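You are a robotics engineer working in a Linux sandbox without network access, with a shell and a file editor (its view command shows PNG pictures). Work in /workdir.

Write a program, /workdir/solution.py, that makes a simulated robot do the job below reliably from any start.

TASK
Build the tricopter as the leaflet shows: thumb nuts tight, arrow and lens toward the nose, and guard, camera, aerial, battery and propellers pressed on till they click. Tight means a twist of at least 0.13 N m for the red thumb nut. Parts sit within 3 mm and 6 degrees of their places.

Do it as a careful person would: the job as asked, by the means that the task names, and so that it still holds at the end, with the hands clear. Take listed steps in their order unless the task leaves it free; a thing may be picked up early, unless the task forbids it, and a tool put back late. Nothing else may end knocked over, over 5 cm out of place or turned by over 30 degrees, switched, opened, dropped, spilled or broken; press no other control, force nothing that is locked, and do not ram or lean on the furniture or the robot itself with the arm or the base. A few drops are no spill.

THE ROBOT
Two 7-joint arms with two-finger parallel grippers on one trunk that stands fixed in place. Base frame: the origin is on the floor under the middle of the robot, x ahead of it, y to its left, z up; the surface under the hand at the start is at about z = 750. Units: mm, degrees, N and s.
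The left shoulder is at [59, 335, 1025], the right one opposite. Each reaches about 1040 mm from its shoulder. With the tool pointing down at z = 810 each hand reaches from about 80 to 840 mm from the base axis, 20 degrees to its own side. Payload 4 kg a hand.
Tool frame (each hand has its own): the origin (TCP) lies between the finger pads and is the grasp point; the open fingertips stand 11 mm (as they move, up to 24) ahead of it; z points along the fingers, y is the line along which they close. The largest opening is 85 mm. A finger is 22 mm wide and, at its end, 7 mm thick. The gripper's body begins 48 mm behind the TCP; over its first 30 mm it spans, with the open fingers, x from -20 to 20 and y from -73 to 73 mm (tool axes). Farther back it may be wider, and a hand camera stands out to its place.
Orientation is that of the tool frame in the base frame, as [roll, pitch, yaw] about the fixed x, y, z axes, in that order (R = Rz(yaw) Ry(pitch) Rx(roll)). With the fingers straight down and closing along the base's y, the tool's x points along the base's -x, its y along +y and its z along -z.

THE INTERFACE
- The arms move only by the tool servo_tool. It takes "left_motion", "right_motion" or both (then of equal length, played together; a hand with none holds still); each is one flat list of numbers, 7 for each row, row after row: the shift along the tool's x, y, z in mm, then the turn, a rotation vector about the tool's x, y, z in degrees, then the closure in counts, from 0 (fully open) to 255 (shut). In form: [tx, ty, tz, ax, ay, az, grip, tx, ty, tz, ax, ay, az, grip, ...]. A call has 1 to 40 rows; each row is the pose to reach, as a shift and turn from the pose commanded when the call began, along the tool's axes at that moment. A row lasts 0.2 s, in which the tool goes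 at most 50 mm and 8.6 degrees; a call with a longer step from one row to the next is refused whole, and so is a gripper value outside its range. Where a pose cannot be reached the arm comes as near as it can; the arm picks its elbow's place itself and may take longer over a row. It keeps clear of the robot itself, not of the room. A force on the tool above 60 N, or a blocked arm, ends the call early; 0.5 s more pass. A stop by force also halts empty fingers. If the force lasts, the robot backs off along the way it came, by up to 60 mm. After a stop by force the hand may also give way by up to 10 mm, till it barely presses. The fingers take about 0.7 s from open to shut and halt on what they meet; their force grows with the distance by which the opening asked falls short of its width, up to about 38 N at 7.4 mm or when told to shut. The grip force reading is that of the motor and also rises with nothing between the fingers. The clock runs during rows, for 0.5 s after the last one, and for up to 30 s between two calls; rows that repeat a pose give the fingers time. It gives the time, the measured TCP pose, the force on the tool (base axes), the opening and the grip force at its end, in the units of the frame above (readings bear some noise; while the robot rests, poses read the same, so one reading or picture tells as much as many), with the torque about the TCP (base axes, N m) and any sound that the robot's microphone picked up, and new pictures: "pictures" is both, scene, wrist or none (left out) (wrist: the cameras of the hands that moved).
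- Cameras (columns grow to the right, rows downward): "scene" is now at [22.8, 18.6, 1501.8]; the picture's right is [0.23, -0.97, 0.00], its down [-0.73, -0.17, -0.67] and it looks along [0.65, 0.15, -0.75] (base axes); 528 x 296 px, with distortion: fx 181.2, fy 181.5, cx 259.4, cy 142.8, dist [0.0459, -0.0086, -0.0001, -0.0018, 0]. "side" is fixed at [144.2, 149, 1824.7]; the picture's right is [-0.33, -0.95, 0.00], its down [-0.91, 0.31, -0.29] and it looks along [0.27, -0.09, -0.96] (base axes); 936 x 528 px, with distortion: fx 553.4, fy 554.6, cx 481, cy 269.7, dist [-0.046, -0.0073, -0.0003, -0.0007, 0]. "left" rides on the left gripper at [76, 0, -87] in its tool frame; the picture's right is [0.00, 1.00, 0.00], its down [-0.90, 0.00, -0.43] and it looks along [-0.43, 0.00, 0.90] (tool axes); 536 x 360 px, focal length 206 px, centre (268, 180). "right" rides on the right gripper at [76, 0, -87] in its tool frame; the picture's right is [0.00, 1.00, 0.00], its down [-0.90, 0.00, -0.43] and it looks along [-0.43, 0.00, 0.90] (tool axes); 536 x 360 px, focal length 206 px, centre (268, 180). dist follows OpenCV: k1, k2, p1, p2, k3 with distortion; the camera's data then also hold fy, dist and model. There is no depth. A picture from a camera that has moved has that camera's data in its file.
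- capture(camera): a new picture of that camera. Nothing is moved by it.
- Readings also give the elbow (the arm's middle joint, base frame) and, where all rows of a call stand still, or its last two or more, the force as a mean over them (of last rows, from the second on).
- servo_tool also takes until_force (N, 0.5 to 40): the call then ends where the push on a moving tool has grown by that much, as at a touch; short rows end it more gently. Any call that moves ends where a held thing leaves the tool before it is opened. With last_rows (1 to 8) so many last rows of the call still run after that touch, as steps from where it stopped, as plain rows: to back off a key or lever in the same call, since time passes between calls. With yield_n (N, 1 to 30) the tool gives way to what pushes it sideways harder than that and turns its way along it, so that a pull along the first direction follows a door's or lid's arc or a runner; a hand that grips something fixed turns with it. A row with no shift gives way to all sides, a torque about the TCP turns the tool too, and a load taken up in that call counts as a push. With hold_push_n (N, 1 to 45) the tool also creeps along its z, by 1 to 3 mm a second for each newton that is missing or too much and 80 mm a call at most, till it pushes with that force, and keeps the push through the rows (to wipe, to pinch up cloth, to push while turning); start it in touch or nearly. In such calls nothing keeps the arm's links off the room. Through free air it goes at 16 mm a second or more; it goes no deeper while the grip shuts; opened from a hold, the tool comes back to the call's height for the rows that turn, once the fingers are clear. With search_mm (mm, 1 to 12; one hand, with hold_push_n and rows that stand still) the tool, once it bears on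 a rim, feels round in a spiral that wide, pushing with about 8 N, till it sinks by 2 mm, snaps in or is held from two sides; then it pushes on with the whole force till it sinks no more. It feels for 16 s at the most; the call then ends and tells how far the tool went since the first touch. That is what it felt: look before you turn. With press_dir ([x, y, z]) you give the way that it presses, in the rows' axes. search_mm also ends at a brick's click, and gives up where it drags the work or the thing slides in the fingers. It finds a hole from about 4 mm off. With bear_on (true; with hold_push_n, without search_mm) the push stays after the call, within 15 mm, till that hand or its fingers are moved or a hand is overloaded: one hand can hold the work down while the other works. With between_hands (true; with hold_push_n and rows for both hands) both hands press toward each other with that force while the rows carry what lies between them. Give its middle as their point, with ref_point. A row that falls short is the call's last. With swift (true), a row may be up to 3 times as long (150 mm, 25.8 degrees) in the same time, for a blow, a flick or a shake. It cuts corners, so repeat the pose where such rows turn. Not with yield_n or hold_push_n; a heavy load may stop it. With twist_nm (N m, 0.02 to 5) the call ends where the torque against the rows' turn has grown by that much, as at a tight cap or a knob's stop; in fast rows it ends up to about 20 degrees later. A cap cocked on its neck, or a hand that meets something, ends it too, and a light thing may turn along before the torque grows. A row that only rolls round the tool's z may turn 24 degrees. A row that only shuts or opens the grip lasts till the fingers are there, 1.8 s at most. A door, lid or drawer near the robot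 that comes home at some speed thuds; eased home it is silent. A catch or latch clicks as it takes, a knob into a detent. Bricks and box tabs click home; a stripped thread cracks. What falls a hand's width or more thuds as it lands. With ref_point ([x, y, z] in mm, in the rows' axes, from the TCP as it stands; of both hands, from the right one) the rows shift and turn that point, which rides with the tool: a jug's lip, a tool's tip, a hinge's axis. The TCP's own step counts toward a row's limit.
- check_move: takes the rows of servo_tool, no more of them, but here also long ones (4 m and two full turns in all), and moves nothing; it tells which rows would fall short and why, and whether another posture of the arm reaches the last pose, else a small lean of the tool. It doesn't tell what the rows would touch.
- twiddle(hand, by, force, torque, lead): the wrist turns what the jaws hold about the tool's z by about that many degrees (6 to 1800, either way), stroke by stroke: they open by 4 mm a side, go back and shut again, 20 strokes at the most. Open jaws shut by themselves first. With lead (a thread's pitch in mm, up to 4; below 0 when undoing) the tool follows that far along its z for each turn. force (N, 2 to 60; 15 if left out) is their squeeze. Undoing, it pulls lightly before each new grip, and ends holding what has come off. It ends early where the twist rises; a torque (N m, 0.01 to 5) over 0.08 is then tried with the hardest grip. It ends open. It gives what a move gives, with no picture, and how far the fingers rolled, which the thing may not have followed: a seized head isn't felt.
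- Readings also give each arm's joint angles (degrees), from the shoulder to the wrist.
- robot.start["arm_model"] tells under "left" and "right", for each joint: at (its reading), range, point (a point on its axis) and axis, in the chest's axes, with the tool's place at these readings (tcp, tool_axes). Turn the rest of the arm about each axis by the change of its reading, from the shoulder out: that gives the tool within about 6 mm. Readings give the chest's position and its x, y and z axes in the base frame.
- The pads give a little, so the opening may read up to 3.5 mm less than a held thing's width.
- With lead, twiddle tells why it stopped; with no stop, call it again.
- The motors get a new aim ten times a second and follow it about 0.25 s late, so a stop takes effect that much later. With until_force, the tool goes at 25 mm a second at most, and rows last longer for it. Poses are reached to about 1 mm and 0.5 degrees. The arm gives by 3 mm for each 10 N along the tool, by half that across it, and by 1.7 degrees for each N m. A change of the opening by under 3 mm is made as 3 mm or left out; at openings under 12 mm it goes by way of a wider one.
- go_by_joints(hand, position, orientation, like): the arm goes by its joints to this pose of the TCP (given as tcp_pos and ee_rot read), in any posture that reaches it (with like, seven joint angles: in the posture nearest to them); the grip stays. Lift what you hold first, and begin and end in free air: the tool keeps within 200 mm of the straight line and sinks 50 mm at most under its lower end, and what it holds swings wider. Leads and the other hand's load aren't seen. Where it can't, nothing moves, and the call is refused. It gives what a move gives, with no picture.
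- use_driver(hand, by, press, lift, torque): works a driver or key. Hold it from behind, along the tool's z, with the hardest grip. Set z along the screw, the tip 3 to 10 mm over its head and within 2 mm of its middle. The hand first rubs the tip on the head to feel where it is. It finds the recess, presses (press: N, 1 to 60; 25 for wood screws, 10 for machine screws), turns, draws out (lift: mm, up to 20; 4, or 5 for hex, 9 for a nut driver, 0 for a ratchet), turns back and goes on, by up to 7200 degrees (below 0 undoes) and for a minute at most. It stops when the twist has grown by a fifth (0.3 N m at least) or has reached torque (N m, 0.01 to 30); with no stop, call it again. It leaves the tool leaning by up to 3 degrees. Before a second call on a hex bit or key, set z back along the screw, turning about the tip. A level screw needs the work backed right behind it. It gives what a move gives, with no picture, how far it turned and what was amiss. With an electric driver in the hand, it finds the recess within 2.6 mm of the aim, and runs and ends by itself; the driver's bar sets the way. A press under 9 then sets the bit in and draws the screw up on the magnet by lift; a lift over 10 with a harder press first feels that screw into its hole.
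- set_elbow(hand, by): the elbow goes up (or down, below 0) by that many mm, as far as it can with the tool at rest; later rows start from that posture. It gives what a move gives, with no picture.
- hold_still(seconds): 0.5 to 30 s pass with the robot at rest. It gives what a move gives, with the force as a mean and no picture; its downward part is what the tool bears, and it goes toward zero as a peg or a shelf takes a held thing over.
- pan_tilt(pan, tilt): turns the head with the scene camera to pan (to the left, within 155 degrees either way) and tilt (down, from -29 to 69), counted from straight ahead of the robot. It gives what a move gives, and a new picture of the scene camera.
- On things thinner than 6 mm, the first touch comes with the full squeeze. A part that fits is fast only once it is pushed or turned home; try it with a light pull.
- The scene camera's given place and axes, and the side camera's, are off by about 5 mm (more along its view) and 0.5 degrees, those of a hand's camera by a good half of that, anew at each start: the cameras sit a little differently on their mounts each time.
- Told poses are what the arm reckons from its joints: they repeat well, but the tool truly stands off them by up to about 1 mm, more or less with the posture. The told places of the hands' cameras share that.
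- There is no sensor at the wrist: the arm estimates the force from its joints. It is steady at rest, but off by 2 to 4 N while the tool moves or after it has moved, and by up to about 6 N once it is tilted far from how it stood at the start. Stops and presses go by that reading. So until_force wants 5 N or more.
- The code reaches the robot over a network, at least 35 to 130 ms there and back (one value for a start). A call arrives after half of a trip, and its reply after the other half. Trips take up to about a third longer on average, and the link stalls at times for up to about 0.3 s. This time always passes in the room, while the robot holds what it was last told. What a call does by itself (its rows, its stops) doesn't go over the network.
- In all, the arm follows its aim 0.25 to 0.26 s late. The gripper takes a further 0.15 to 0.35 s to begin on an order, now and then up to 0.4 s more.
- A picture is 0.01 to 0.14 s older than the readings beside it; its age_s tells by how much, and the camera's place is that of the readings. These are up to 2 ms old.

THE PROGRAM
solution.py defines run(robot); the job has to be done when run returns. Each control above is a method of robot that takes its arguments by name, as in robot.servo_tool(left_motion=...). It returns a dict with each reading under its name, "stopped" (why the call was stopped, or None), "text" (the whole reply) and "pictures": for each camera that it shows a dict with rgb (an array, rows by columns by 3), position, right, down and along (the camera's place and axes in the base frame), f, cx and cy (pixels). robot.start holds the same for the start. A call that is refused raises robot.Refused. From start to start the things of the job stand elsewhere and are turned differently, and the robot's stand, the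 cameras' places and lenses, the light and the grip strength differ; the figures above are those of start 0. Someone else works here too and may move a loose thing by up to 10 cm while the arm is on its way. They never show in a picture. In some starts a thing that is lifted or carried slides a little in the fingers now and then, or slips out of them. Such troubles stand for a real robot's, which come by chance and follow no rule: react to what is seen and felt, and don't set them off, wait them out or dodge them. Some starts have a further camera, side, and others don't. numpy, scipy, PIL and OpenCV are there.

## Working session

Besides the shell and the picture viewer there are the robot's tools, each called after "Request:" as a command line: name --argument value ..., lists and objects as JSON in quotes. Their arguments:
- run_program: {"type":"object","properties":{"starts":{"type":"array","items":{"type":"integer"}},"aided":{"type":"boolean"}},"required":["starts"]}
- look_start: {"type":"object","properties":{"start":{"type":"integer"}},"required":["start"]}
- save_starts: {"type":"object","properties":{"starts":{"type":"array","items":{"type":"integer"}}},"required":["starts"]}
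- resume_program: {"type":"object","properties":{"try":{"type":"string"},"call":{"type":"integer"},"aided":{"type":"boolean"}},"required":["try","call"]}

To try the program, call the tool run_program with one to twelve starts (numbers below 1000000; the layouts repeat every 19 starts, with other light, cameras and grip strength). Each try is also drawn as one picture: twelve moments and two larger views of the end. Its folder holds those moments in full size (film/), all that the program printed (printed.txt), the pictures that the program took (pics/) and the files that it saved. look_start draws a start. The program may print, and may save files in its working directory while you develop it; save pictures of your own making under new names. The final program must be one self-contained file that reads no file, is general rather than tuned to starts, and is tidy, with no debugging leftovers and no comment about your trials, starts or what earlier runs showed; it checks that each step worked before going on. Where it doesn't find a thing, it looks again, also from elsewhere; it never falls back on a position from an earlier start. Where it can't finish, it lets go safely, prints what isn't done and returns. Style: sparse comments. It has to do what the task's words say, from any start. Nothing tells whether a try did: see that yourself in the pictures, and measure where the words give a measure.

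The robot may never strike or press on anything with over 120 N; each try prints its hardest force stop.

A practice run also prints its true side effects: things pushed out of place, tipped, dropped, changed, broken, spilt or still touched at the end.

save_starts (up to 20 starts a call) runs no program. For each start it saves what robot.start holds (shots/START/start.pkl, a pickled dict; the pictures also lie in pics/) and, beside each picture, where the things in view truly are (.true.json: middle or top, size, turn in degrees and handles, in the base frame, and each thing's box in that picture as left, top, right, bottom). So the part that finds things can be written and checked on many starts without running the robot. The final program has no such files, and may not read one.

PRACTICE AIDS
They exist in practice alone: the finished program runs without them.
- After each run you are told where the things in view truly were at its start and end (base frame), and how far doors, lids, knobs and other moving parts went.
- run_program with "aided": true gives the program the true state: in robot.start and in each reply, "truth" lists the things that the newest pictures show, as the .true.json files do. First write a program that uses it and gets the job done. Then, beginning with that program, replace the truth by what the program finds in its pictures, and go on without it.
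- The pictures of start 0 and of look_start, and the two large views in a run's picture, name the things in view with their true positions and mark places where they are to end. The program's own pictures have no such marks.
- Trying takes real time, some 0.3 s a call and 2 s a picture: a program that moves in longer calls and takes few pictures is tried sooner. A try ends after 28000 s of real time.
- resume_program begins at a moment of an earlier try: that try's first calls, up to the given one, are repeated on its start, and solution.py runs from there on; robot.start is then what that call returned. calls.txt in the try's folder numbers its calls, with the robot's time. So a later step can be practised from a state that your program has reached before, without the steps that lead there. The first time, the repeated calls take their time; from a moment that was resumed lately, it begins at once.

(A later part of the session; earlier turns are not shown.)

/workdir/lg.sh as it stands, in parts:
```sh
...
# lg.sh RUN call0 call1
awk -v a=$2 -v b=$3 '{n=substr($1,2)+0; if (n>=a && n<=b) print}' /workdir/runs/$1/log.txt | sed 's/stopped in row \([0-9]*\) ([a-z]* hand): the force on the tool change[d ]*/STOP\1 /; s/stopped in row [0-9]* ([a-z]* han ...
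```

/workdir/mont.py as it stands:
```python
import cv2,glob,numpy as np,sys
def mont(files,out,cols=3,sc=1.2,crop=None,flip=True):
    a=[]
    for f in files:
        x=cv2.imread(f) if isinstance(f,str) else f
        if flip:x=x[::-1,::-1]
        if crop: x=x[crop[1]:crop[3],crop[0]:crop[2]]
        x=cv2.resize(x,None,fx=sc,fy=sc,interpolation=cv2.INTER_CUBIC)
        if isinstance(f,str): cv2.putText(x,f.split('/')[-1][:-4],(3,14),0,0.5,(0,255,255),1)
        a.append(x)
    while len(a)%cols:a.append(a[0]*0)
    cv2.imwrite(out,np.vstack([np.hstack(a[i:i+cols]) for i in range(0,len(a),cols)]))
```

```bash
cd /workdir; grep "step\|open\|deep" runs/017_start19/log.txt | sed 's/err //; s/  */ /g' | cut -c1-170 | awk 'NR<=38 || (NR>38 && NR<=112 && NR%2==0) || NR>112' | head -130; cat runs/017_start19/printed.txt | tail; ls runs/017_start19 | head -30
```

```text
[92 332s] open 150 [ 0.26 -0.26 4.22] f [-1.1 -0.4 -0.5] tq 0.09 op 30.5 0.0 yaw 0.1 [([501.0, 67.0, 778.0], -14.0, 0)]
[97 342s] open 330 [0.46 0.44 3.42] f [-1.1 -0.8 0.3] tq -0.1 op 30.7 0.1 yaw 0.3 [([500.0, 67.0, 777.0], 166.0, 0)]
[102 351s] open 510 [1.46 0.54 3.22] f [-1.1 0.5 0. ] tq 0.14 op 30.7 0.1 yaw 0.2 [([501.0, 68.0, 777.0], -13.0, 0)]
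[107 361s] open 690 [0.46 0.04 3.42] f [-1.6 1.7 -0.5] tq 0.1 op 30.5 0.1 yaw 0.2 [([500.0, 67.0, 777.0], 167.0, 0)]
[112 370s] open 870 [ 0.36 -0.66 2.62] f [-0.7 0.3 -0.4] tq -0.11 op 30.5 0.1 yaw 0.4 [([501.0, 67.0, 776.0], -13.0, 0)]
[117 379s] open 1050 [1.36 0.04 2.52] f [0.2 1.4 1.5] tq -0.15 op 30.7 0.0 yaw 0.4 [([501.0, 67.0, 776.0], 167.0, 0)]
[122 389s] open 1230 [ 0.06 -0.96 1.52] f [-1. 0.7 -1.5] tq -0.05 op 30.7 0.0 yaw 0.4 [([500.0, 67.0, 775.0], -12.0, 0)]
[127 398s] open 1410 [0.96 0.34 1.52] f [-1.3 -1. -0.4] tq -0.07 op 30.7 0.1 yaw 0.0 [([502.0, 67.0, 775.0], 168.0, 0)]
[132 408s] open 1590 [ 1.56 -0.56 1.12] f [-1.3 -0.4 1.6] tq -0.06 op 30.7 0.1 yaw 0.3 [([501.0, 67.0, 775.0], -12.0, 0)]
[137 417s] open 1770 [0.66 0.24 0.22] f [-2.5 1.2 -0.2] tq -0.06 op 30.7 0.1 yaw 0.3 [([501.0, 67.0, 774.0], 168.0, 0)]
[142 427s] open 1950 [ 1.06 -0.06 -0.28] f [ 0.2 -0.4 0.5] tq -0.06 op 30.7 0.0 yaw 0.3 [([501.0, 67.0, 774.0], -12.0, 0)]
[146 433s] step 1955 [0.36 0.34 0.12] f [-1. 0.8 0.5] tq 0.04 op 22.3 28.6 yaw 175.3 [([501.0, 67.0, 774.0], -17.0, 0)]
[147 434s] step 1960 [0.16 0.04 0.12] f [-0.2 0.4 -0.3] tq 0.02 op 22.3 29.2 yaw 170.4 [([501.0, 67.0, 774.0], -21.0, 0)]
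[148 434s] step 1965 [0.46 0.44 0.12] f [-1.5 0.1 -0.6] tq 0.05 op 22.3 28.4 yaw 165.5 [([502.0, 67.0, 774.0], -26.0, 0)]
[149 435s] step 1970 [0.46 0.44 0.12] f [-1.2 0.1 -0.5] tq -0.11 op 22.3 28.8 yaw 160.4 [([501.0, 67.0, 774.0], -31.0, 0)]
[150 436s] step 1975 [0.46 0.54 0.12] f [-0.7 0.9 0.1] tq -0.02 op 22.3 29.4 yaw 155.4 [([501.0, 67.0, 774.0], -36.0, 0)]
[151 437s] step 1980 [0.36 0.44 0.12] f [-1.5 1.1 1. ] tq 0.08 op 22.3 28.7 yaw 150.3 [([501.0, 67.0, 774.0], -41.0, 0)]
[152 438s] step 1985 [0.36 0.44 0.12] f [-0.6 0.3 0.5] tq -0.03 op 22.3 29.0 yaw 145.3 [([501.0, 67.0, 774.0], -46.0, 0)]
[153 438s] step 1990 [0.36 0.54 0.12] f [-1.2 0.4 0. ] tq 0.05 op 22.3 28.1 yaw 140.6 [([501.0, 67.0, 774.0], -51.0, 0)]
[154 439s] step 1995 [0.36 0.54 0.02] f [-0.5 1.7 0.6] tq 0.03 op 22.3 28.6 yaw 135.4 [([501.0, 67.0, 774.0], -56.0, 0)]
[155 440s] step 2000 [0.36 0.54 0.02] f [-0.7 0.9 0.1] tq -0.03 op 22.3 29.1 yaw 130.5 [([501.0, 67.0, 774.0], -61.0, 0)]
[156 441s] step 2005 [0.46 0.64 0.02] f [ 0. 0.5 -1.7] tq 0.03 op 22.3 28.5 yaw 125.5 [([501.0, 67.0, 774.0], -66.0, 0)]
[157 442s] step 2010 [0.46 0.64 0.02] f [-2.8 1. -0.1] tq 0.14 op 22.3 28.5 yaw 120.5 [([501.0, 67.0, 774.0], -71.0, 0)]
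[158 443s] step 2015 [0.66 0.64 0.12] f [-2.3 1.7 -1.4] tq -0.07 op 22.3 29.1 yaw 115.4 [([501.0, 67.0, 774.0], -76.0, 0)]
[159 443s] step 2020 [0.66 0.64 0.12] f [-0.2 2. -1.3] tq -0.12 op 22.3 28.6 yaw 110.4 [([501.0, 67.0, 774.0], -81.0, 0)]
[160 444s] step 2025 [0.76 0.74 0.02] f [-0.4 2. 0.1] tq -0.16 op 22.3 28.9 yaw 105.5 [([501.0, 67.0, 774.0], -86.0, 0)]
[161 445s] step 2030 [ 0.76 0.84 -0.18] f [-1.4 1.5 -1.1] tq -0.04 op 22.3 28.8 yaw 100.4 [([501.0, 67.0, 774.0], -91.0, 0)]
[162 446s] step 2035 [ 0.86 0.84 -0.18] f [ 0.1 0.6 -0.8] tq -0.01 op 22.3 28.9 yaw 95.4 [([501.0, 67.0, 774.0], -96.0, 0)]
[163 447s] step 2040 [ 0.86 0.84 -0.28] f [-0.9 -0.7 0.7] tq 0.07 op 22.3 28.8 yaw 90.5 [([501.0, 67.0, 774.0], -101.0, 0)]
[164 448s] step 2045 [ 0.66 0.94 -0.28] f [-0.1 1.9 0.2] tq 0.11 op 22.3 29.4 yaw 85.4 [([500.0, 67.0, 774.0], -106.0, 0)]
[165 448s] step 2050 [ 0.76 0.84 -0.28] f [-0.3 2.1 1.1] tq 0.1 op 22.3 28.8 yaw 80.2 [([501.0, 67.0, 774.0], -112.0, 0)]
[166 449s] step 2055 [ 0.76 0.84 -0.28] f [-0.2 0.2 -0.2] tq -0.06 op 22.3 29.4 yaw 75.4 [([500.0, 67.0, 774.0], -116.0, 0)]
[167 450s] step 2060 [ 0.86 0.74 -0.28] f [-0.4 0. -0.9] tq -0.1 op 22.3 29.2 yaw 70.4 [([500.0, 67.0, 774.0], -121.0, 0)]
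[168 451s] step 2065 [ 0.86 0.74 -0.18] f [ 0.8 0.9 -0.3] tq -0.15 op 22.3 28.8 yaw 65.5 [([500.0, 67.0, 774.0], -126.0, 0)]
[169 452s] step 2070 [ 0.96 0.64 -0.18] f [1.2 1.2 0.4] tq -0.1 op 22.3 28.8 yaw 60.5 [([500.0, 67.0, 774.0], -131.0, 0)]
[170 452s] step 2075 [ 1.06 0.64 -0.28] f [2.1 0.3 0.4] tq -0.05 op 22.3 29.3 yaw 55.4 [([500.0, 67.0, 774.0], -136.0, 0)]
[171 453s] step 2080 [ 1.06 0.54 -0.18] f [ 0.8 2.4 -0.4] tq 0.05 op 22.3 28.3 yaw 50.4 [([500.0, 67.0, 774.0], -141.0, 0)]
[172 454s] step 2085 [ 1.26 0.54 -0.28] f [ 2. 2.7 -0.1] tq 0.0 op 22.3 28.5 yaw 45.2 [([500.0, 67.0, 774.0], -147.0, 0)]
[174 456s] step 2095 [ 1.26 0.34 -0.08] f [2.4 3.5 1.1] tq 0.05 op 22.3 29.0 yaw 35.2 [([500.0, 67.0, 774.0], -157.0, 0)]
[176 458s] step 2105 [1.26 0.04 0.22] f [2.9 1.5 0.5] tq -0.02 op 22.3 28.3 yaw 25.6 [([500.0, 67.0, 774.0], -166.0, 0)]
[178 459s] step 2115 [ 1.46 -0.06 0.12] f [2.8 1.7 0.4] tq -0.09 op 22.3 28.5 yaw 15.5 [([500.0, 67.0, 774.0], -176.0, 0)]
[180 461s] step 2125 [ 1.46 -0.16 0.12] f [3.1 1.2 0.2] tq -0.1 op 22.3 28.6 yaw 5.3 [([500.0, 67.0, 774.0], 174.0, 0)]
[182 463s] open 2130 [0.16 0.24 0.32] f [ 0.5 -0.7 -1.3] tq -0.04 op 30.7 0.0 yaw 0.4 [([500.0, 67.0, 773.0], 169.0, 0)]
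[187 470s] step 2140 [ 1.16 -0.46 0.52] f [-2.7 2.7 -1. ] tq -0.14 op 22.3 28.4 yaw 170.4 [([501.0, 67.0, 773.0], 159.0, 0)]
[189 472s] step 2150 [ 1.26 -0.46 0.42] f [-3.1 3.1 -0.4] tq -0.01 op 22.3 28.9 yaw 160.5 [([501.0, 67.0, 773.0], 149.0, 0)]
[191 474s] step 2160 [ 1.46 -0.16 0.42] f [-0.5 2.7 0.7] tq 0.07 op 22.3 28.8 yaw 150.4 [([501.0, 67.0, 773.0], 139.0, 0)]
[193 475s] step 2170 [ 1.16 -0.56 0.42] f [-1.4 1.2 0.3] tq 0.08 op 22.3 28.9 yaw 140.3 [([501.0, 67.0, 773.0], 129.0, 0)]
[195 477s] step 2180 [ 1.26 -0.16 0.42] f [1.6 1.4 0.4] tq 0.13 op 22.3 28.4 yaw 130.5 [([501.0, 67.0, 773.0], 119.0, 0)]
[197 478s] step 2190 [ 1.16 -0.56 0.42] f [-1.3 3.9 0.5] tq 0.09 op 22.3 28.5 yaw 120.5 [([501.0, 67.0, 773.0], 110.0, 0)]
[199 480s] step 2200 [ 1.46 -0.36 0.42] f [ 0.6 0.9 -0.5] tq 0.15 op 22.8 28.8 yaw 110.7 [([501.0, 67.0, 773.0], 102.0, 0)]
[201 482s] step 2210 [ 1.36 -0.96 0.42] f [-2.2 2.8 0.2] tq 0.06 op 22.8 28.8 yaw 100.5 [([501.0, 67.0, 773.0], 99.0, 0)]
[203 483s] step 2220 [ 1.16 -1.16 0.42] f [0.8 1.8 1. ] tq 0.16 op 22.8 28.8 yaw 90.4 [([501.0, 67.0, 773.0], 99.0, 0)]
[205 485s] step 2230 [ 0.56 -1.36 0.42] f [-1.7 0.6 0.7] tq 0.22 op 22.8 29.1 yaw 80.5 [([501.0, 67.0, 773.0], 98.0, 0)]
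[207 487s] step 2240 [ 0.26 -1.36 0.42] f [-2.7 1.3 1.1] tq 0.25 op 22.8 28.6 yaw 70.4 [([501.0, 67.0, 773.0], 98.0, 0)]
[209 488s] step 2250 [ 0.56 -0.56 0.12] f [-1.7 2.1 1.1] tq 0.36 op 22.8 28.5 yaw 60.7 [([501.0, 67.0, 773.0], 97.0, 0)]
[211 490s] step 2260 [ 0.76 -0.56 0.02] f [-3.4 2.2 0.1] tq 0.44 op 22.8 29.4 yaw 50.3 [([501.0, 67.0, 773.0], 97.0, 0)]
[213 492s] step 2270 [ 0.46 -0.56 0.02] f [-2.8 1.5 -0.6] tq 0.26 op 22.3 28.6 yaw 40.6 [([502.0, 67.0, 773.0], 96.0, 0)]
[215 493s] step 2280 [ 0.56 -0.36 0.02] f [-3.3 2.2 0.6] tq 0.24 op 22.8 29.0 yaw 30.4 [([502.0, 67.0, 774.0], 96.0, 0)]
[217 495s] step 2290 [ 0.36 -0.26 0.22] f [-4.3 1.1 1.3] tq 0.21 op 22.8 29.3 yaw 20.3 [([502.0, 67.0, 773.0], 96.0, 0)]
[219 497s] step 2300 [ 0.46 -0.06 0.12] f [-1.1 4.3 -0.4] tq 0.28 op 22.8 28.8 yaw 10.5 [([502.0, 67.0, 773.0], 95.0, 0)]
[221 498s] step 2310 [ 0.86 -0.26 0.02] f [-3.5 4.9 0.4] tq 0.08 op 22.8 29.1 yaw 0.6 [([501.0, 67.0, 773.0], 95.0, 0)]
[226 506s] step 2315 [1.26 0.04 0.42] f [-0.9 0.7 3.1] tq 0.19 op 22.8 28.3 yaw 175.5 [([501.0, 67.0, 773.0], 95.0, 0)]
[228 508s] step 2325 [0.56 0.34 0.32] f [-2.4 3.6 0.3] tq 0.26 op 22.8 28.6 yaw 165.6 [([501.0, 67.0, 773.0], 94.0, 0)]
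[230 510s] step 2335 [ 0.46 -0.16 0.52] f [-2.6 3.5 1. ] tq 0.05 op 22.8 29.0 yaw 155.5 [([501.0, 67.0, 773.0], 94.0, 0)]
[232 511s] step 2345 [0.66 0.34 0.32] f [-1.1 2. 0.4] tq 0.17 op 22.8 29.0 yaw 145.8 [([501.0, 67.0, 773.0], 93.0, 0)]
[234 513s] step 2355 [ 0.26 -0.36 0.42] f [-2.1 2.9 1.1] tq 0.17 op 22.8 28.8 yaw 135.4 [([501.0, 67.0, 773.0], 93.0, 0)]
[236 515s] step 2365 [ 0.46 -0.36 0.32] f [0.4 0.5 0.5] tq 0.19 op 22.3 28.8 yaw 125.4 [([501.0, 67.0, 773.0], 93.0, 0)]
[238 516s] step 2375 [ 0.66 -0.26 0.32] f [0.3 0.8 0.4] tq 0.08 op 22.8 28.5 yaw 115.6 [([501.0, 67.0, 773.0], 92.0, 0)]
[240 518s] step 2385 [ 0.96 -0.06 0.22] f [-0.2 0.7 0.6] tq 0.13 op 22.8 29.3 yaw 105.4 [([501.0, 67.0, 773.0], 92.0, 0)]
[242 520s] step 2395 [0.76 0.34 0.32] f [1.6 1.2 0. ] tq 0.16 op 22.8 29.1 yaw 95.7 [([501.0, 67.0, 773.0], 91.0, 0)]
[244 521s] step 2405 [ 0.96 -0.66 0.32] f [-1.5 1.2 -0.3] tq 0.11 op 22.8 28.9 yaw 85.5 [([501.0, 67.0, 773.0], 91.0, 0)]
[246 523s] step 2415 [ 0.86 -0.66 0.32] f [-2.6 -0.3 1.2] tq -0.1 op 22.8 28.9 yaw 75.8 [([501.0, 67.0, 773.0], 90.0, 0)]
[248 525s] step 2425 [ 0.56 -0.76 0.22] f [-1.2 1.2 1.1] tq 0.17 op 22.8 29.3 yaw 65.3 [([501.0, 67.0, 773.0], 90.0, 0)]
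[250 526s] step 2435 [ 0.26 -0.56 0.12] f [-1.9 0.6 -0.2] tq 0.33 op 22.3 28.5 yaw 55.5 [([501.0, 67.0, 773.0], 90.0, 0)]
[252 528s] step 2445 [ 0.06 -0.36 0.12] f [-1.9 2.1 0.2] tq 0.23 op 22.8 28.2 yaw 45.5 [([501.0, 67.0, 773.0], 89.0, 0)]
[253 529s] step 2450 [-0.04 -0.36 0.12] f [-1.6 -0.1 1. ] tq 0.06 op 22.8 28.5 yaw 40.4 [([501.0, 67.0, 773.0], 89.0, 0)]
[254 529s] step 2455 [0.66 0.04 0.12] f [-2.4 0.4 0.1] tq -0.01 op 22.8 29.1 yaw 35.4 [([501.0, 67.0, 773.0], 89.0, 0)]
[255 530s] step 2460 [1.06 0.24 0.12] f [-0.2 2.4 0.4] tq 0.15 op 22.8 29.1 yaw 30.6 [([501.0, 67.0, 773.0], 89.0, 0)]
[256 531s] step 2465 [ 0.26 -0.16 0.12] f [0. 2. 0.3] tq 0.12 op 22.8 28.5 yaw 25.6 [([501.0, 67.0, 773.0], 88.0, 0)]
[257 532s] step 2470 [ 0.16 -0.16 0.32] f [-2.8 1.8 0.9] tq 0.2 op 22.8 28.4 yaw 20.8 [([501.0, 67.0, 773.0], 88.0, 0)]
[258 533s] step 2475 [ 0.16 -0.06 0.32] f [-2.1 4.5 1.7] tq 0.31 op 22.8 29.4 yaw 15.3 [([501.0, 67.0, 773.0], 88.0, 0)]
[259 534s] step 2480 [0.36 0.14 0.22] f [-3.2 3.8 0.6] tq 0.36 op 22.3 28.5 yaw 10.4 [([501.0, 67.0, 773.0], 88.0, 0)]
[260 534s] step 2485 [0.46 0.24 0.12] f [-2.9 2.7 1. ] tq 0.37 op 22.8 28.6 yaw 5.5 [([501.0, 67.0, 773.0], 88.0, 0)]
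[261 535s] step 2490 [0.56 0.24 0.12] f [-1.2 2.7 0.4] tq 0.28 op 22.8 29.4 yaw 0.4 [([501.0, 67.0, 773.0], 87.0, 0)]
[262 536s] open 2490 [ 0.66 -0.66 0.42] f [-2.1 -1.3 0.1] tq 0.09 op 30.7 0.0 yaw 0.4 [([501.0, 67.0, 773.0], 88.0, 0)]
[269 550s] deep 0 [ 0.96 -0.16 -0.28] f [-1.2 2.6 -0.7] tq 0.0 op 22.8 29.1 yaw 108.2 [([501.0, 67.0, 773.0], 88.0, 0)]
[270 550s] step [ 1.46 -0.16 -0.28] f [-1.1 3.6 -0.5] tq 0.11 op 22.8 28.4 yaw 104.7 [([501.0, 67.0, 773.0], 87.0, 0)]
[271 552s] step [ 1.06 -0.16 -0.28] f [ 1.5 -0.2 0.9] tq 0.2 op 22.8 29.3 yaw 100.9 [([501.0, 67.0, 773.0], 87.0, 0)]
[272 552s] step [ 1.06 0.14 -0.28] f [-0.6 0.1 -1.1] tq 0.29 op 22.3 28.8 yaw 96.7 [([501.0, 67.0, 773.0], 87.0, 0)]
[273 553s] step [ 1.06 -0.06 -0.28] f [-1.2 1.3 -0.8] tq 0.21 op 22.8 28.9 yaw 93.0 [([501.0, 67.0, 773.0], 87.0, 0)]
[274 554s] step [ 1.06 -0.06 -0.28] f [-2. 2. 0.] tq 0.19 op 22.8 29.0 yaw 88.8 [([501.0, 67.0, 773.0], 86.0, 0)]
[275 555s] step [ 0.96 0.04 -0.28] f [-0.4 2.5 -2.1] tq 0.1 op 22.8 28.9 yaw 84.8 [([501.0, 67.0, 773.0], 86.0, 0)]
[276 556s] step [ 0.86 -0.36 -0.28] f [-1.3 1.5 0.8] tq 0.16 op 22.8 28.4 yaw 80.7 [([501.0, 67.0, 773.0], 86.0, 0)]
[277 556s] step [ 0.96 -0.06 -0.28] f [-1.6 1.5 -1.1] tq 0.15 op 22.3 28.6 yaw 76.5 [([501.0, 67.0, 773.0], 86.0, 0)]
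[278 557s] step [ 0.76 -0.36 -0.28] f [-1.5 -0.1 0.7] tq 0.16 op 22.8 28.7 yaw 72.7 [([501.0, 67.0, 773.0], 86.0, 0)]
[279 558s] open [ 0.86 -0.36 -0.18] f [-1.3 0.5 0.6] tq 0.01 op 30.5 0.0 yaw 72.2 [([501.0, 67.0, 773.0], 86.0, 0)]
[282 563s] deep 4.5 [ 0.96 -0.86 -4.98] f [-2.7 1. 0.1] tq 0.18 op 22.8 28.6 yaw 108.3 [([501.0, 67.0, 773.0], 86.0, 0)]
[283 564s] step [ 1.06 -0.66 -4.98] f [-2.5 2.1 0.3] tq 0.26 op 22.8 29.3 yaw 104.2 [([501.0, 67.0, 773.0], 86.0, 0)]
[284 565s] step [ 1.06 -0.86 -4.98] f [-0.3 1.6 1.4] tq 0.29 op 22.8 28.7 yaw 100.4 [([501.0, 67.0, 773.0], 86.0, 0)]
[285 566s] step [ 1.16 -0.56 -4.98] f [-0.9 1. 0.3] tq 0.19 op 22.3 29.1 yaw 96.7 [([501.0, 67.0, 773.0], 86.0, 0)]
[286 566s] step [ 1.06 -0.46 -4.98] f [-2.6 1.3 0.5] tq 0.11 op 22.8 28.3 yaw 92.6 [([501.0, 67.0, 773.0], 85.0, 0)]
[287 567s] step [ 1.06 -0.66 -5.08] f [-0.1 1.4 1. ] tq 0.22 op 22.8 28.6 yaw 88.7 [([501.0, 67.0, 773.0], 85.0, 0)]
[288 568s] step [ 0.96 -0.56 -5.08] f [0.9 0.6 1.7] tq 0.25 op 22.8 28.7 yaw 84.6 [([501.0, 67.0, 773.0], 85.0, 0)]
[289 569s] step [ 0.86 -0.76 -5.08] f [-2. 0.4 0.3] tq 0.14 op 22.8 28.9 yaw 80.2 [([501.0, 67.0, 773.0], 85.0, 0)]
[290 570s] step [ 0.86 -0.76 -5.08] f [-2.5 0.6 1.1] tq 0.22 op 22.8 28.8 yaw 76.2 [([501.0, 67.0, 773.0], 85.0, 0)]
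[291 571s] step [ 0.86 -0.36 -5.08] f [-0.9 3.4 2.4] tq 0.3 op 22.3 29.4 yaw 72.2 [([501.0, 67.0, 773.0], 85.0, 0)]
[292 572s] open [ 0.86 -0.36 -5.08] f [-1.2 3.2 2.4] tq 0.15 op 30.7 0.0 yaw 72.2 [([501.0, 67.0, 773.0], 85.0, 0)]
[295 576s] deep 4.5 [ 1.46 -1.16 -3.68] f [-1.8 -1.1 4.1] tq -0.07 op 22.8 28.8 yaw 108.3 [([501.0, 67.0, 773.0], 85.0, 0)]
[296 577s] step [ 0.96 -0.66 -3.78] f [0.3 0.7 2.3] tq 0.03 op 22.8 28.4 yaw 104.7 [([501.0, 67.0, 773.0], 85.0, 0)]
[297 578s] step [ 1.06 -0.86 -3.88] f [1.2 2.9 0.1] tq 0.07 op 22.8 28.8 yaw 100.5 [([501.0, 67.0, 773.0], 84.0, 0)]
[298 579s] step [ 0.96 -0.76 -3.88] f [0.6 0.9 0.2] tq 0.13 op 22.3 28.6 yaw 96.5 [([501.0, 67.0, 773.0], 84.0, 0)]
[299 580s] step [ 0.86 -0.86 -3.88] f [-1.5 1. 0. ] tq 0.32 op 22.8 29.0 yaw 92.6 [([501.0, 67.0, 773.0], 84.0, 0)]
[300 580s] step [ 1.06 -0.66 -3.98] f [-1.1 1.5 1. ] tq 0.31 op 22.8 28.6 yaw 88.7 [([501.0, 67.0, 773.0], 84.0, 0)]
[301 581s] step [ 0.86 -0.86 -3.88] f [0.7 0.8 0.8] tq 0.31 op 22.8 28.8 yaw 84.7 [([501.0, 67.0, 773.0], 84.0, 0)]
[302 582s] step [ 0.66 -1.26 -3.88] f [-0.2 0.1 1. ] tq 0.29 op 22.8 28.9 yaw 80.4 [([501.0, 67.0, 773.0], 83.0, 0)]
[303 583s] step [ 0.56 -1.26 -3.88] f [0.3 0.4 1.5] tq 0.18 op 22.8 28.4 yaw 76.3 [([501.0, 67.0, 773.0], 83.0, 0)]
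[304 584s] step [ 0.26 -1.56 -3.88] f [0.1 0.9 1.2] tq 0.25 op 22.3 28.8 yaw 72.3 [([501.0, 67.0, 773.0], 83.0, 0)]
[305 585s] open [ 0.36 -1.56 -3.88] f [0.5 1.2 1.2] tq 0.11 op 30.7 0.0 yaw 72.3 [([501.0, 67.0, 773.0], 83.0, 0)]
[308 590s] deep 4.5 [ 1.06 -0.16 -4.08] f [-0.9 1.3 1.1] tq -0.04 op 22.8 28.7 yaw 108.2 [([501.0, 67.0, 773.0], 83.0, 0)]
[309 591s] step [ 0.96 -0.06 -4.08] f [-2.7 1.3 1.8] tq 0.02 op 22.8 29.2 yaw 104.4 [([501.0, 67.0, 773.0], 83.0, 0)]
[310 592s] step [ 0.96 -0.06 -4.08] f [-0.3 1.3 1.2] tq 0.08 op 22.8 28.8 yaw 100.5 [([501.0, 67.0, 773.0], 83.0, 0)]
[311 592s] step [ 0.86 0.04 -4.18] f [-1.4 -0.7 1.1] tq 0.19 op 22.8 29.0 yaw 96.6 [([501.0, 67.0, 773.0], 83.0, 0)]
[312 593s] step [ 0.86 -0.06 -4.18] f [-1. 1. 1.] tq 0.23 op 22.3 28.7 yaw 92.7 [([501.0, 67.0, 773.0], 83.0, 0)]
[313 594s] step [ 0.86 0.14 -4.18] f [-1.9 0.4 1.2] tq 0.18 op 22.8 28.7 yaw 88.7 [([501.0, 67.0, 773.0], 82.0, 0)]
[314 595s] step [ 0.76 -0.06 -4.18] f [-2.4 1.4 -0.4] tq 0.18 op 22.8 28.5 yaw 84.8 [([501.0, 67.0, 773.0], 82.0, 0)]
[315 596s] step [ 0.76 -0.16 -4.18] f [-2.2 2.8 0.6] tq 0.21 op 22.8 28.4 yaw 80.7 [([501.0, 67.0, 773.0], 82.0, 0)]
[316 596s] step [ 0.76 0.04 -4.18] f [-2.7 0.8 -0.6] tq 0.14 op 22.8 28.5 yaw 76.4 [([501.0, 67.0, 773.0], 82.0, 0)]
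[317 597s] step [ 0.76 0.14 -4.28] f [-3. 0.3 1.7] tq 0.06 op 22.8 27.8 yaw 72.5 [([501.0, 67.0, 773.0], 82.0, 0)]
[318 598s] open [ 0.76 0.14 -4.18] f [-3.1 0.7 1.7] tq -0.07 op 30.7 0.1 yaw 72.0 [([501.0, 67.0, 773.0], 82.0, 0)]
[321 603s] deep 4.5 [ 1.16 -0.46 -3.98] f [-0.5 2. 1.6] tq -0.16 op 22.8 29.1 yaw 108.2 [([501.0, 67.0, 773.0], 82.0, 0)]
not done: left thumb nut, right thumb nut, tail thumb nut, sleeve 1, sleeve 2, sleeve 3, sleeve 4, board, guard, aerial, camera, battery, left propeller, right propeller, tail propeller
calls.txt
film
film.png
log.txt
pics
printed.txt
replies.txt
solution.py
state_308.9_0_0.pkl
v001_84_pick.jpg
v001_84_pick.pkl
v002_87_taken.jpg
v002_87_taken.pkl
v003_88_hold.jpg
v003_88_hold.pkl
v004_88_frame.jpg
v004_88_frame.pkl
```

```bash
cd /workdir; for s in 19 21 22 23 24; do echo == $s; grep "insert [gacb][ueat]\|propeller err\| press \| search\|TROUBLE" runs/016_start$s/log.txt | awk '/insert guard/{f=1} f' | sed 's/stopped in row \([0-9]*\) ([a-z]* hand): the force on the tool change[d ]*/STOP /; s/stopped in row [0-9]* ([a-z]* hand): it sank and bears again, or is held from two sides; the com[m]*/SANK/; s/the [a-z]* tool went since the first touch/went/' | grep -v " done " | cut -c1-130; done
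```

```text
== 19
[428 1120s]  insert guard err [-0.09  0.14  1.96] [-0.4 -1.6  7.1]  
[429 1122s]  press 25 went [ 0.6 -0.4 -1.1] [ 0.4 -2.2  3.6] STOP heard: snap True
[450 1186s]  insert aerial err [ 0.54 -0.51  1.73] [-2.4  1.3  3.5]  
[451 1189s]  press 25 went [ 0.9 -1.8 -6.2] [-2.9  0.  -0.3] STOP heard: snap True
[476 1270s]  insert camera err [0.71 0.47 2.25] [-2.  -2.6  7.5]  
[477 1272s]  press 25 went [ 0.  -0.3 -1. ] [ 0.8 -1.6  2.9] STOP heard: snap True
[488 1305s]  insert battery err [0.51 0.12 5.76] [-2.1  1.3  1.6] STOP 
[489 1322s]  search err [1.41 0.32 2.86] [-2.1 -1.2  7.3]  went: [0.9, 0.3, -2.6]
[490 1324s]  press 25 went [ 0.3 -0.3 -0.6] [ 0.6 -1.3 -0.3] STOP False
[491 1328s]  press 36 went [ 0.6  0.5 -4.6] [-2.6  0.6  2.6] STOP False
[496 1340s]  press 30 went [-1.3 -1.6 -6. ] [-3.1  1.1  4.1] STOP heard: snap True
[504 1364s]  insert tail propeller err [0.12 0.35 1.68] [-2.   0.7  1.1] STOP 
[505 1366s]  press 25 went [ 1.4 -0.3 -3.7] [-2.3  0.1  2.1] STOP False
[506 1369s]  press 36 went [ 0.2 -0.1 -0.3] [-2.   0.1  2.8] STOP False
[511 1380s]  press 30 went [-0.1  0.2 -1. ] [-1.6 -0.4  3.6] STOP heard: snap True
[519 1410s] TROUBLE Slid the propeller slid in the fingers
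[532 1441s]  insert left propeller err [-0.12  0.43  2.12] [ 0.5 -0.3  5.9]  
[533 1444s]  press 25 went [ 0.8  0.1 -0.1] [ 0.3 -1.1  3. ] STOP False
[534 1447s]  press 36 went [ 0.   1.4 -4.3] [-4.9 -8.1 34. ]  heard: snap True
[543 1475s]  insert right propeller err [0.56 0.24 2.01] [-0.3 -0.2  8.4]  
[544 1477s]  press 25 went [0.1 0.  0.1] [ 0.5 -0.8  3.8] STOP False
[545 1480s]  press 36 went [ 0.3  0.4 -3.6] [-0.1  0.   3.4] STOP False
[550 1491s]  press 30 went [ 0.1  0.4 -0.9] [ 0.3 -1.4  2.2] STOP heard: snap True
== 21
[418 1122s]  insert guard err [0.6  0.18 1.49] [-1.3 -2.   4.8]  
[419 1125s]  press 25 went [-0.3 -0.1 -1.1] [ 1.  -1.   1.4] STOP heard: snap True
[438 1182s]  insert aerial err [-0.39 -0.68  6.95] [0.  0.2 0.2] STOP 
[439 1185s]  search err [-1.29 -1.88  1.65] [-0.5  1.6 -0.4] SANK went: [-0.9, -1.2, -5.3]
[440 1188s]  press 25 went [ 0.   0.  -1.3] [-1.2  0.6  0. ] STOP heard: snap True
[465 1275s]  insert camera err [ 0.52 -0.75  2.23] [-2.6 -0.2  5. ]  
[466 1278s]  press 25 went [-0.2  0.2 -1. ] [-1.6  1.4  0.2] STOP heard: snap True
[477 1310s]  insert battery err [ 0.04 -0.03  6.2 ] [ 1.1 -0.9 -0.2] STOP 
[478 1320s]  search err [1.04 0.67 3.5 ] [-1.1 -2.6  0.3] SANK went: [1.0, 0.9, -2.2]
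[483 1331s]  insert battery err [-0.63 -0.24  5.71] [-1.8  0.4 -0.1] STOP 
[484 1348s]  search err [-1.23 -0.14  2.81] [ 2.4 -3.6  5.8]  went: [-1.0, 0.0, -2.7]
[485 1350s]  press 25 went [-0.1  0.5 -3. ] [-0.2 -0.6  1.5] STOP heard: snap True
[495 1374s]  insert tail propeller err [ 0.05 -0.43  6.42] [-0.6 -2.6  1.5] STOP 
[496 1392s]  search err [ 0.65 -1.03  0.92] [ 0.8 -0.2  6.8]  went: [0.4, -0.7, -0.2]
[497 1394s]  press 25 went [-0.4  0.2 -0.9] [-1.6 -0.4  0.5] STOP heard: snap True
[508 1421s]  insert right propeller err [-0.33 -0.44  1.99] [1.6 0.  2. ] STOP 
[509 1424s]  press 25 went [ 0.8 -0.4 -1.4] [-0.3 -0.7 -1. ] STOP heard: snap True
[521 1459s]  insert left propeller err [-0.14 -0.74  7.27] [-0.5  0.6  1.2] STOP 
[522 1464s]  search err [ 0.86 -1.74  1.97] [-0.1  0.5  1.6] SANK went: [0.7, -1.4, -5.0]
[523 1467s]  press 25 went [0.3 0.9 0. ] [-0.7 -0.3  1.5] STOP False
[524 1470s]  press 36 went [ 0.   1.1 -4.1] [-9.3 -9.3 31.5]  heard: snap True
== 22
[467 1288s]  insert guard err [-0.28  0.09  0.75] [-0.8 -0.6  3.9]  
[468 1291s]  press 25 went [ 0.  0. -1.] [ 0.1 -0.7  1.5] STOP heard: snap True
[480 1327s] TROUBLE Lost the aerial is not where it was
[485 1354s] TROUBLE Lost the aerial is not where it was
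[496 1398s]  insert aerial err [-0.29  0.6   7.17] [ 1.1 -0.5 -0.2] STOP 
[497 1402s]  search err [ 0.41 -1.3   1.57] [0.1 0.2 0.9] SANK went: [0.6, -1.7, -5.5]
[498 1405s]  press 25 went [-0.3  0.8 -1.7] [-1.5  0.2 -0.2] STOP heard: snap True
[517 1472s]  insert camera err [ 0.57 -0.08  2.07] [-2.7  0.6  3.6]  
[518 1474s]  press 25 went [-0.4  0.5 -1.1] [-1.2  0.   1. ] STOP heard: snap True
[529 1506s]  insert battery err [-0.86  0.14  6.04] [-1.3 -1.2  0.3] STOP 
[530 1516s]  search err [-2.36 -0.76  4.64] [ 0.  -0.1  0.2] SANK went: [-1.8, -0.8, -1.6]
[535 1527s]  insert battery err [-0.04  0.09  5.54] [-0.2 -1.3  0.4] STOP 
[536 1537s]  search err [-1.74 -1.21  4.24] [1.4 0.  0.8] SANK went: [-1.4, -1.2, -1.6]
[541 1548s]  insert battery err [-0.2   0.43  6.03] [-1.4 -0.1  1. ] STOP 
[542 1565s]  search err [1.2  0.53 2.83] [-11.2   0.6   9.8]  went: [1.7, 0.0, -3.1]
[543 1568s]  press 25 went [ 0.2 -0.3 -2.6] [-1.9 -2.2  0.6] STOP heard: snap True
[553 1594s]  insert tail propeller err [ 0.16 -0.06  1.57] [-1.  -1.2  5. ]  
[554 1596s]  press 25 went [ 0.5  0.1 -2.7] [-0.6  0.4 -1.5] STOP False
[555 1600s]  press 36 went [-0.3  0.5 -0.3] [-1.1 -1.   2.6] STOP False
[560 1610s]  press 30 went [ 0.  -0.5 -1.2] [-0.7 -1.4  2.2] STOP heard: snap True
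[569 1633s]  insert right propeller err [-0.08  0.82  6.99] [ 0.3  0.2 -1.2] STOP 
[570 1636s]  search err [-0.28  0.42  1.79] [ 0.2  0.6 -0.1] SANK went: [-0.1, -0.4, -5.2]
[571 1639s]  press 25 went [ 0.7  0.4 -3.6] [-0.8 -1.6 -0.9] STOP heard: snap True
[581 1669s]  insert left propeller err [-1.   -0.12  7.01] [-0.6 -1.   0.1] STOP 
[582 1673s]  search err [-1.2  -0.22  1.51] [-0.7 -0.5  0.3] SANK went: [-0.6, -0.7, -5.3]
[583 1676s]  press 25 went [ 0.5  0.2 -0.3] [-0.2 -0.3 -0.3] STOP False
[584 1680s]  press 36 went [-0.1  0.6 -3.8] [-7.4 -8.1 32.3]  heard: snap True
== 23
[379 965s]  insert guard err [0.54 0.21 1.08] [ 2.4 -1.8  4.6]  
[380 967s]  press 25 went [ 0.2  0.  -1.2] [ 1.6 -1.6  0.2] STOP heard: snap True
[398 1019s]  insert aerial err [0.3  0.43 1.28] [1.4 0.2 8. ]  
[399 1021s]  press 25 went [-0.1  0.2 -1. ] [ 1.  -1.3  2.6] STOP heard: snap True
[413 1071s]  insert camera err [0.48 0.12 2.04] [-0.7 -1.2  4.9]  
[414 1074s]  press 25 went [ 0.   0.6 -1. ] [-0.2 -0.8  1.5] STOP heard: snap True
[421 1092s] TROUBLE Slid the battery slid in the fingers
[434 1126s]  insert battery err [-0.25  0.27  6.95] [1.4 0.4 1.6] STOP 
[435 1136s]  search err [0.55 0.97 4.35] [ 1.  -0.9  0.7] SANK went: [0.7, 0.6, -2.3]
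[440 1146s]  insert battery err [-0.11 -0.11  6.97] [ 1.3 -0.9  1.3] STOP 
[441 1163s]  search err [-1.61 -0.81  4.47] [9.1 1.  7.3]  went: [-1.9, -0.7, -2.2]
[446 1174s]  insert battery err [ 0.25 -0.03  6.48] [0.8 0.3 1.3] STOP 
[447 1187s]  search err [ 0.95 -2.13  4.28] [ 2.1  0.5 -0.2] SANK went: [0.5, -2.2, -2.1]
[449 1191s] TROUBLE Trouble the battery does not go on
[477 1293s]  insert battery err [-0.04  0.36  6.28] [ 0.7 -1.   2.2] STOP 
[478 1304s]  search err [-1.64 -0.64  4.58] [2.1 0.4 0.6] SANK went: [-1.6, -0.9, -1.5]
[484 1317s]  insert battery err [0.24 0.4  6.83] [1.1 0.2 1.2] STOP 
[485 1326s]  search err [0.64 1.5  4.73] [-0.6  0.1  1.6] SANK went: [0.3, 1.0, -2.1]
[490 1336s]  insert battery err [-0.98  0.06  6.66] [-0.8  0.9  2.1] STOP 
[491 1343s]  search err [-2.68 -0.94  6.46] [1.3 0.4 1.1] SANK went: [-2.1, -1.3, 0.1]
[493 1347s] TROUBLE Trouble the battery does not go on
[521 1445s]  insert battery err [-0.02  0.31  5.12] [1.6 0.  1.6] STOP 
[522 1462s]  search err [-0.02  2.11  2.52] [ 5.3 -3.   6.8]  went: [-0.6, 1.4, -2.7]
[523 1464s]  press 25 went [-0.1 -0.4 -2.7] [ 1.6 -0.6  0.7] STOP heard: snap True
[533 1490s]  insert tail propeller err [0.55 0.28 0.14] [ 1.6 -0.3  3.6]  
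[534 1493s]  press 25 went [-0.4 -0.7 -1.1] [ 0.9 -1.5  2. ] STOP heard: snap True
[544 1518s]  insert right propeller err [-0.2   0.26  1.22] [1.  0.2 5.9]  
[545 1520s]  press 25 went [ 0.6 -0.1 -1.1] [ 1.3 -0.4 -0.8] STOP heard: snap True
[556 1549s]  insert left propeller err [-0.17  0.57  6.51] [ 1.8 -1.5  3. ] STOP 
[557 1552s]  search err [-0.87  0.87  1.31] [ 1.3 -1.7  3.7] SANK went: [-0.5, 0.4, -5.0]
[558 1554s]  press 25 went [ 0.3 -0.1  0. ] [ 2.7 -1.2  2.9] STOP False
[559 1557s]  press 36 went [-0.1 -0.1 -4.6] [ 0.9 -2.1  4. ] STOP heard: snap True
== 24
[473 1249s]  insert guard err [ 0.56 -0.43  1.  ] [-0.1  1.5  5.3]  
[474 1252s]  press 25 went [-0.2 -0.1 -1. ] [0.9 1.4 1.5] STOP heard: snap True
[503 1335s]  insert aerial err [-0.23  0.03  7.11] [ 0.  -1.4  4. ] STOP 
[504 1353s]  search err [1.17 0.23 0.91] [-2.5  0.9  8.4]  went: [1.0, 0.9, -1.1]
[505 1355s]  press 25 went [ 0.  -0.8 -1.3] [-2.8 -0.4  3.5] STOP heard: snap True
[523 1423s]  insert camera err [ 0.43 -0.32  2.14] [0.3 0.8 5.1]  
[524 1425s]  press 25 went [ 0.1 -0.2 -0.8] [1.2 1.8 0.9] STOP heard: snap True
[543 1476s]  insert battery err [ 0.25 -0.49  5.62] [1.4 0.5 0.9] STOP 
[544 1494s]  search err [ 1.65 -1.79  2.82] [-2.3  4.1  5.9]  went: [1.4, -1.4, -2.9]
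[545 1496s]  press 25 went [-0.4  0.1 -1.8] [-2.2  3.1  0.4] STOP False
[546 1500s]  press 36 went [ 0.6  0.  -2.5] [-2.2  4.6  3.1] STOP heard: snap True
[557 1526s]  insert tail propeller err [ 0.61 -0.77  1.63] [0.4 1.2 0.1] STOP 
[558 1529s]  press 25 went [ 0.8 -0.2 -3.3] [0.6 2.6 2.9] STOP False
[559 1532s]  press 36 went [ 0.2 -0.1 -0.1] [0.4 2.9 3.7] STOP False
[564 1543s]  press 30 went [ 0.   0.1 -1.3] [-0.2  1.2  2.5] STOP heard: snap True
[574 1572s]  insert right propeller err [0.53 0.2  6.86] [0.3 2.3 2.3] STOP 
[575 1580s]  search err [1.13 0.6  1.96] [-0.9  0.   3.1] SANK went: [0.5, 0.4, -0.2]
[576 1583s]  press 25 went [ 0.2  0.2 -0.1] [-0.2 -0.4  2.6] STOP False
[577 1586s]  press 36 went [-0.1  1.  -3.5] [-2.8 -0.6  5.8] STOP False
[582 1598s]  press 30 went [ 0.2  0.3 -1. ] [-0.4  0.9  2.6] STOP heard: snap True
[591 1624s]  insert left propeller err [ 0.31 -0.01  7.53] [0.7 0.3 2.7] STOP 
[592 1627s]  search err [-0.29 -0.01  1.53] [1.2 1.2 2.6] SANK went: [-0.5, -0.5, -5.7]
[593 1630s]  press 25 went [ 0.1  0.3 -0.2] [-1.4 -2.6  5.3] STOP False
[594 1634s]  press 36 went [ 0.3  2.  -5. ] [-9.7 -9.8 26.9]   False
[597 1640s] TROUBLE Trouble the right hand fell short on its way (None)
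```

```bash
cd /workdir; nproc; free -g | head -2; cat t15.py; cat t16.py; cat dev.py
```

```text
2
               total        used        free      shared  buff/cache   available
Mem:               3           0           3           0           0           3
from dev import *
I=index(sys.argv[1:]);last=None;rows=[]
for f,k in I.items():
    tag=f[:-4].split('_')[-1]
    if tag not in('taken','hold'):continue
    v,items,o=load_dump(f);shape,T=items[0]
    if tag=='taken':
        fit=refine(shape,T,[v],AS_TAKEN);held=toward(T,fit);e0=fit.edges;first=True;continue
    if not first: continue
    first=False
    opening=[s for s in pickle.load(open(f,'rb'))['blockers']][0][0]
    pad = pose(Z * (finger_reach(opening) - 4))
    tipped = [pad @ pose(rotation=turn(Y * pitch)) @ inv(pad) @ held for pitch in range(-40, 41, 4)]
    firm = refine(shape, held, [v], FIRM)
    starts = [held, *scan(v, shape, tipped, 14, axes=[Z])]
    free = max((refine(shape, T, [v], FREE) for T in starts), key=lambda fit: fit.edges)
    P=outline_in(v,shape,firm.T)[0];px=norm(v.project(apply(free.T@inv(firm.T),P))-v.project(P)).mean()
    rows.append((k,f[5:-4],e0,firm.edges,free.edges,px,drift_of(free.T,firm.T),firm.count,free.count))
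for r in sorted(rows,key=lambda r:r[0]):
    if r[5]>0.8 or r[4]-r[3]>0.1 or r[3]<0.55: print('%-11s %-28s %.2f %.2f %.2f px %.1f'%r[:6],*r[6:])
print(len(rows))
from dev import *
V,st=run_survey('016_start22')
print([(p[0],p[1][:2,3].round()) for p in st['parts']])
mont([draw(v,[],1)[::-1,::-1] for v in V],'/tmp/a.png',3,1.1,flip=False)
others=[(FRAME.shape,st['frame'],1),(LEAFLET,st['leaflet'],1)]
for i,v in enumerate(V):
    print(i,[(s.round(),round(c,2)) for s,c in spots(v,GUARD,np.array([600,0,750]),560,others)])
    print('   ',[(round(f.score,2),round(f.edges,2),round(f.colour,2),f.T[:3,3].round()) for f in fits_at(v,GUARD,np.array([414,-219,767.]),others)])
import sys,glob,json,pickle,time
from scipy.optimize import least_squares
for _f in sorted(glob.glob('/workdir/src/[a-z]_*.py')): exec(compile(open(_f).read(),_f,'exec'))
import util
from mont import mont
np.set_printoptions(precision=2,suppress=True,linewidth=160)
NOM=pose([76.29,0,-87.14],np.array([[0,-0.90267,-0.43036],[1,0,0],[0,-0.43036,0.90267]]))
def cam_of(c):
    U,_,V=np.linalg.svd(np.stack([c['right'],c['down'],c['along']],1));return pose(c['position'],U@V)
def draw(view,items,sc=3,box=None,others=(),gamma=0.8):
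    im=(np.clip(view.rgb/2,0,1)**gamma*255).astype(np.uint8)[:,:,::-1]
    im=cv2.resize(im,None,fx=sc,fy=sc,interpolation=cv2.INTER_CUBIC)
    for shape,T in items:
        P,px,n,inks=outline_in(view,shape,T,others)
        if not len(P):continue
        off,m=find_edges(view,px,n,inks,1.5)
        for p,o,mm in zip(px,off,m):
            cv2.circle(im,tuple(np.rint(((p+0.5)*sc-0.5)*16).astype(int)),14,(0,255,0) if mm>0.2 and abs(o)<0.8 else (255,0,255),-1,cv2.LINE_AA,4)
    if box is not None:
        c,h=box;c=(np.asarray(c)+0.5)*sc;im=cv2.getRectSubPix(im,(int(2*h*sc),int(2*h*sc)),tuple(np.rint(c)-0.5))
    return im
def geofit(build,params,free,groups,iters=(3,2,1.5,1.5),verbose=True):
    """groups: list of (T, [views], slack); refines the named params together with the poses."""
    params=dict(params);counts=[];orig=Shape.count
    def mk(p,rec=False):
        it=iter(counts)
        def cnt(self,l):
            if rec: counts.append(orig(self,l));return counts[-1]
            return next(it)
        Shape.count=cnt;s=build(**p);Shape.count=orig;return s
    s=mk(params,True);Ts=[g[0] for g in groups];p0=dict(params)
    for reach in iters:
        s=mk(params);D=[(mk({**params,k:params[k]+0.02}).edges-s.edges)/0.02 for k in free]
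        rows=[];o=[];m=[];n=len(free)+6*len(groups)
        for gi,(T0,views,slack) in enumerate(groups):
            T=Ts[gi]
            for v in views:
                P,px,nr,inks,idx=outline_in(v,s,T)
                if not len(P):continue
                off,me=find_edges(v,px,nr,inks,reach)
                gain=np.stack([((v.project(P+0.01*a)-px)*nr).sum(1)/0.01 for a in (X,Y,Z)],1)
                J=np.zeros((len(P),n))
                for k,d in enumerate(D):
                    J[:,k]=((d[idx,:3]@T[:3,:3].T)*gain).sum(1)+d[idx,16]*np.sign(s.edges[idx,16])*norm(gain)
                J[:,len(free)+6*gi:len(free)+6*gi+6]=np.c_[gain,np.radians(np.cross(P-T[:3,3],gain))]
                rows.append(J);o.append(off);m.append(me)
        J=np.vstack(rows);o=np.concatenate(o);m=np.concatenate(m)
        K=np.diag(1/np.r_[np.full(len(free),1.5),np.concatenate([g[2] for g in groups])]**2)
        dr=np.r_[[params[k]-p0[k] for k in free],np.concatenate([np.r_[T[:3,3]-g[0][:3,3],turn_of(T[:3,:3]@g[0][:3,:3].T)] for T,g in zip(Ts,groups)])]
        st=np.zeros(n)
        for w in (reach,reach/2,reach/3,reach/3):
            W=m/(1+((o-J@st)/w)**2)**2;H=J.T@(J*W[:,None])+K;st=np.linalg.solve(H,J.T@(W*o)-K@dr)
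        for k,name in enumerate(free):params[name]+=st[k]
        for gi in range(len(groups)):
            x=st[len(free)+6*gi:][:6];Ts[gi]=pose(Ts[gi][:3,3]+x[:3],turn(x[3:])@Ts[gi][:3,:3])
    sd=np.sqrt(np.diag(np.linalg.inv(H)))*0.5
    if verbose:print(' '.join(f'{k}={params[k]:.2f}({sd[i]:.2f})' for i,k in enumerate(free)),'inl',np.mean((m>0.2)&(abs(o-J@st)<0.7)).round(2))
    return params,Ts
LENS=np.array([206.5,267.5,179.5])
def views0(tag,hand=None):
    M=pickle.load(open('/workdir/mount0.pkl','rb'));out=[]
    for l in util.loadlog('/workdir/runs/004_start0'):
        if l['tag']==tag and hand in(None,l['hand']):
            tool=cam_of(l)@inv(NOM);out.append(View(l['rgb'],tool@M[l['hand']],LENS,[(gripper(85),tool,2.)]))
    return out
def crops(V,P,h,sc,items=(),cols=3,out='/tmp/a.png'):
    ims=[draw(v,items if isinstance(items,(list,tuple)) else items(i),sc,(v.project(np.array(P,float)),h))[::-1,::-1] for i,v in enumerate(V)]
    if out: mont(ims,out,cols,1,flip=False)
    return ims
def survey(st,calibrated=False):
    f=glob.glob(f'/workdir/runs/00[56]_start{st}/survey.pkl')[0];out=[]
    for l in pickle.load(open(f,'rb')):
        c=cam_of(l['pic']);tool=c@inv(NOM)
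        v=View(l['pic']['rgb'],c,LENS,[(gripper(85),tool,2.)]);v.hand=l['hand'];v.tool=tool;v.raw=l['pic']['rgb'];out.append(v)
    return out
def truth(st):
    out={}
    for f in glob.glob(f'/workdir/shots/{st}/pics/*.true.json'):
        d=json.load(open(f));d=d if isinstance(d,list) else d.get('things',d)
        for t in d: out[(t['name'],tuple(t['centre']))]=t
    return list(out.values())
def survey2(st):
    M,F,L=pickle.load(open('/workdir/sv.pkl','rb'))[st];V=survey(st)
    for v in V: v.camera=v.tool@M[v.hand]
    return V,F,L
TN={'motor arm':'motor arm','clamp plate':'clamp plate','thumb nut':'red thumb nut','sleeve':'damper sleeve','board':'flight board','guard':'board guard','aerial':'stub aerial','camera':'small camera','battery':'flight battery','propeller':'green propeller'}
def _shape(n):
    if isinstance(n,float):return gripper(n)
    return {'leaflet':LEAFLET,'block':BLOCK.shape,**{k.name:k.shape for k in (FRAME,BLOCK,*KINDS)}}[n]
def dump(run,n):
    f=glob.glob(f'/workdir/runs/{run}*/v{n:03d}_*.pkl')[0];d=pickle.load(open(f,'rb'))
    v=View(np.zeros((360,536,3)),d['camera'],d['lens'],[(_shape(s),T,m) for s,T,m in d['blockers']]);v.rgb=np.float32(d['rgb'])
    return v,[(_shape(s),T) for s,T in d['items']],[(_shape(s),T,m) for s,T,m in d['others']]
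def LOG(*a):pass
def SHOW(*a):pass
def load_dump(f):
    d=pickle.load(open(f,'rb'))
    v=View(np.zeros((360,536,3)),d['camera'],d['lens'],[(_shape(s),T,m) for s,T,m in d['blockers']]);v.rgb=np.float32(d['rgb']);v.name=f[5:-4]
    return v,[(_shape(s),T) for s,T in d['items']],[(_shape(s),T,m) for s,T,m in d['others']]
def index(runs=('016',)):
    import os
    c='/tmp/index.pkl';I=pickle.load(open(c,'rb')) if os.path.exists(c) else {}
    fs=sorted(sum((glob.glob(f'runs/{r}*/v*.pkl') for r in runs),[]))
    for f in fs:
        if f not in I: I[f]=pickle.load(open(f,'rb'))['items'][-1][0]
    pickle.dump(I,open(c,'wb'));return {f:I[f] for f in fs}
def dumps(kind,tags,runs=('016',)):
    return [f for f,k in index(runs).items() if k==kind.name and f[:-4].split('_')[-1] in tags]
def run_survey(run,first=0):
    d=f'runs/{run}';st=min((pickle.load(open(f,'rb')) for f in glob.glob(d+'/state_*.pkl')),key=lambda s:s['calls'])
    V=[]
    for f in sorted(glob.glob(d+'/pics/*_left.json')+glob.glob(d+'/pics/*_right.json')):
        n=int(f.split('/')[-1].split('_')[0])
        if n<=first or len(V)>=6: continue
        c=json.load(open(f));tool=cam_of(c)@inv(MOUNT);rgb=cv2.imread(f[:-4]+'png')[:,:,::-1]
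        V.append(View(rgb,tool@st['hands']['right' in f][0],np.array([c['f'],c['cx']-.5,c['cy']-.5]),[(gripper(85),tool,2.)]))
    return V,st
```

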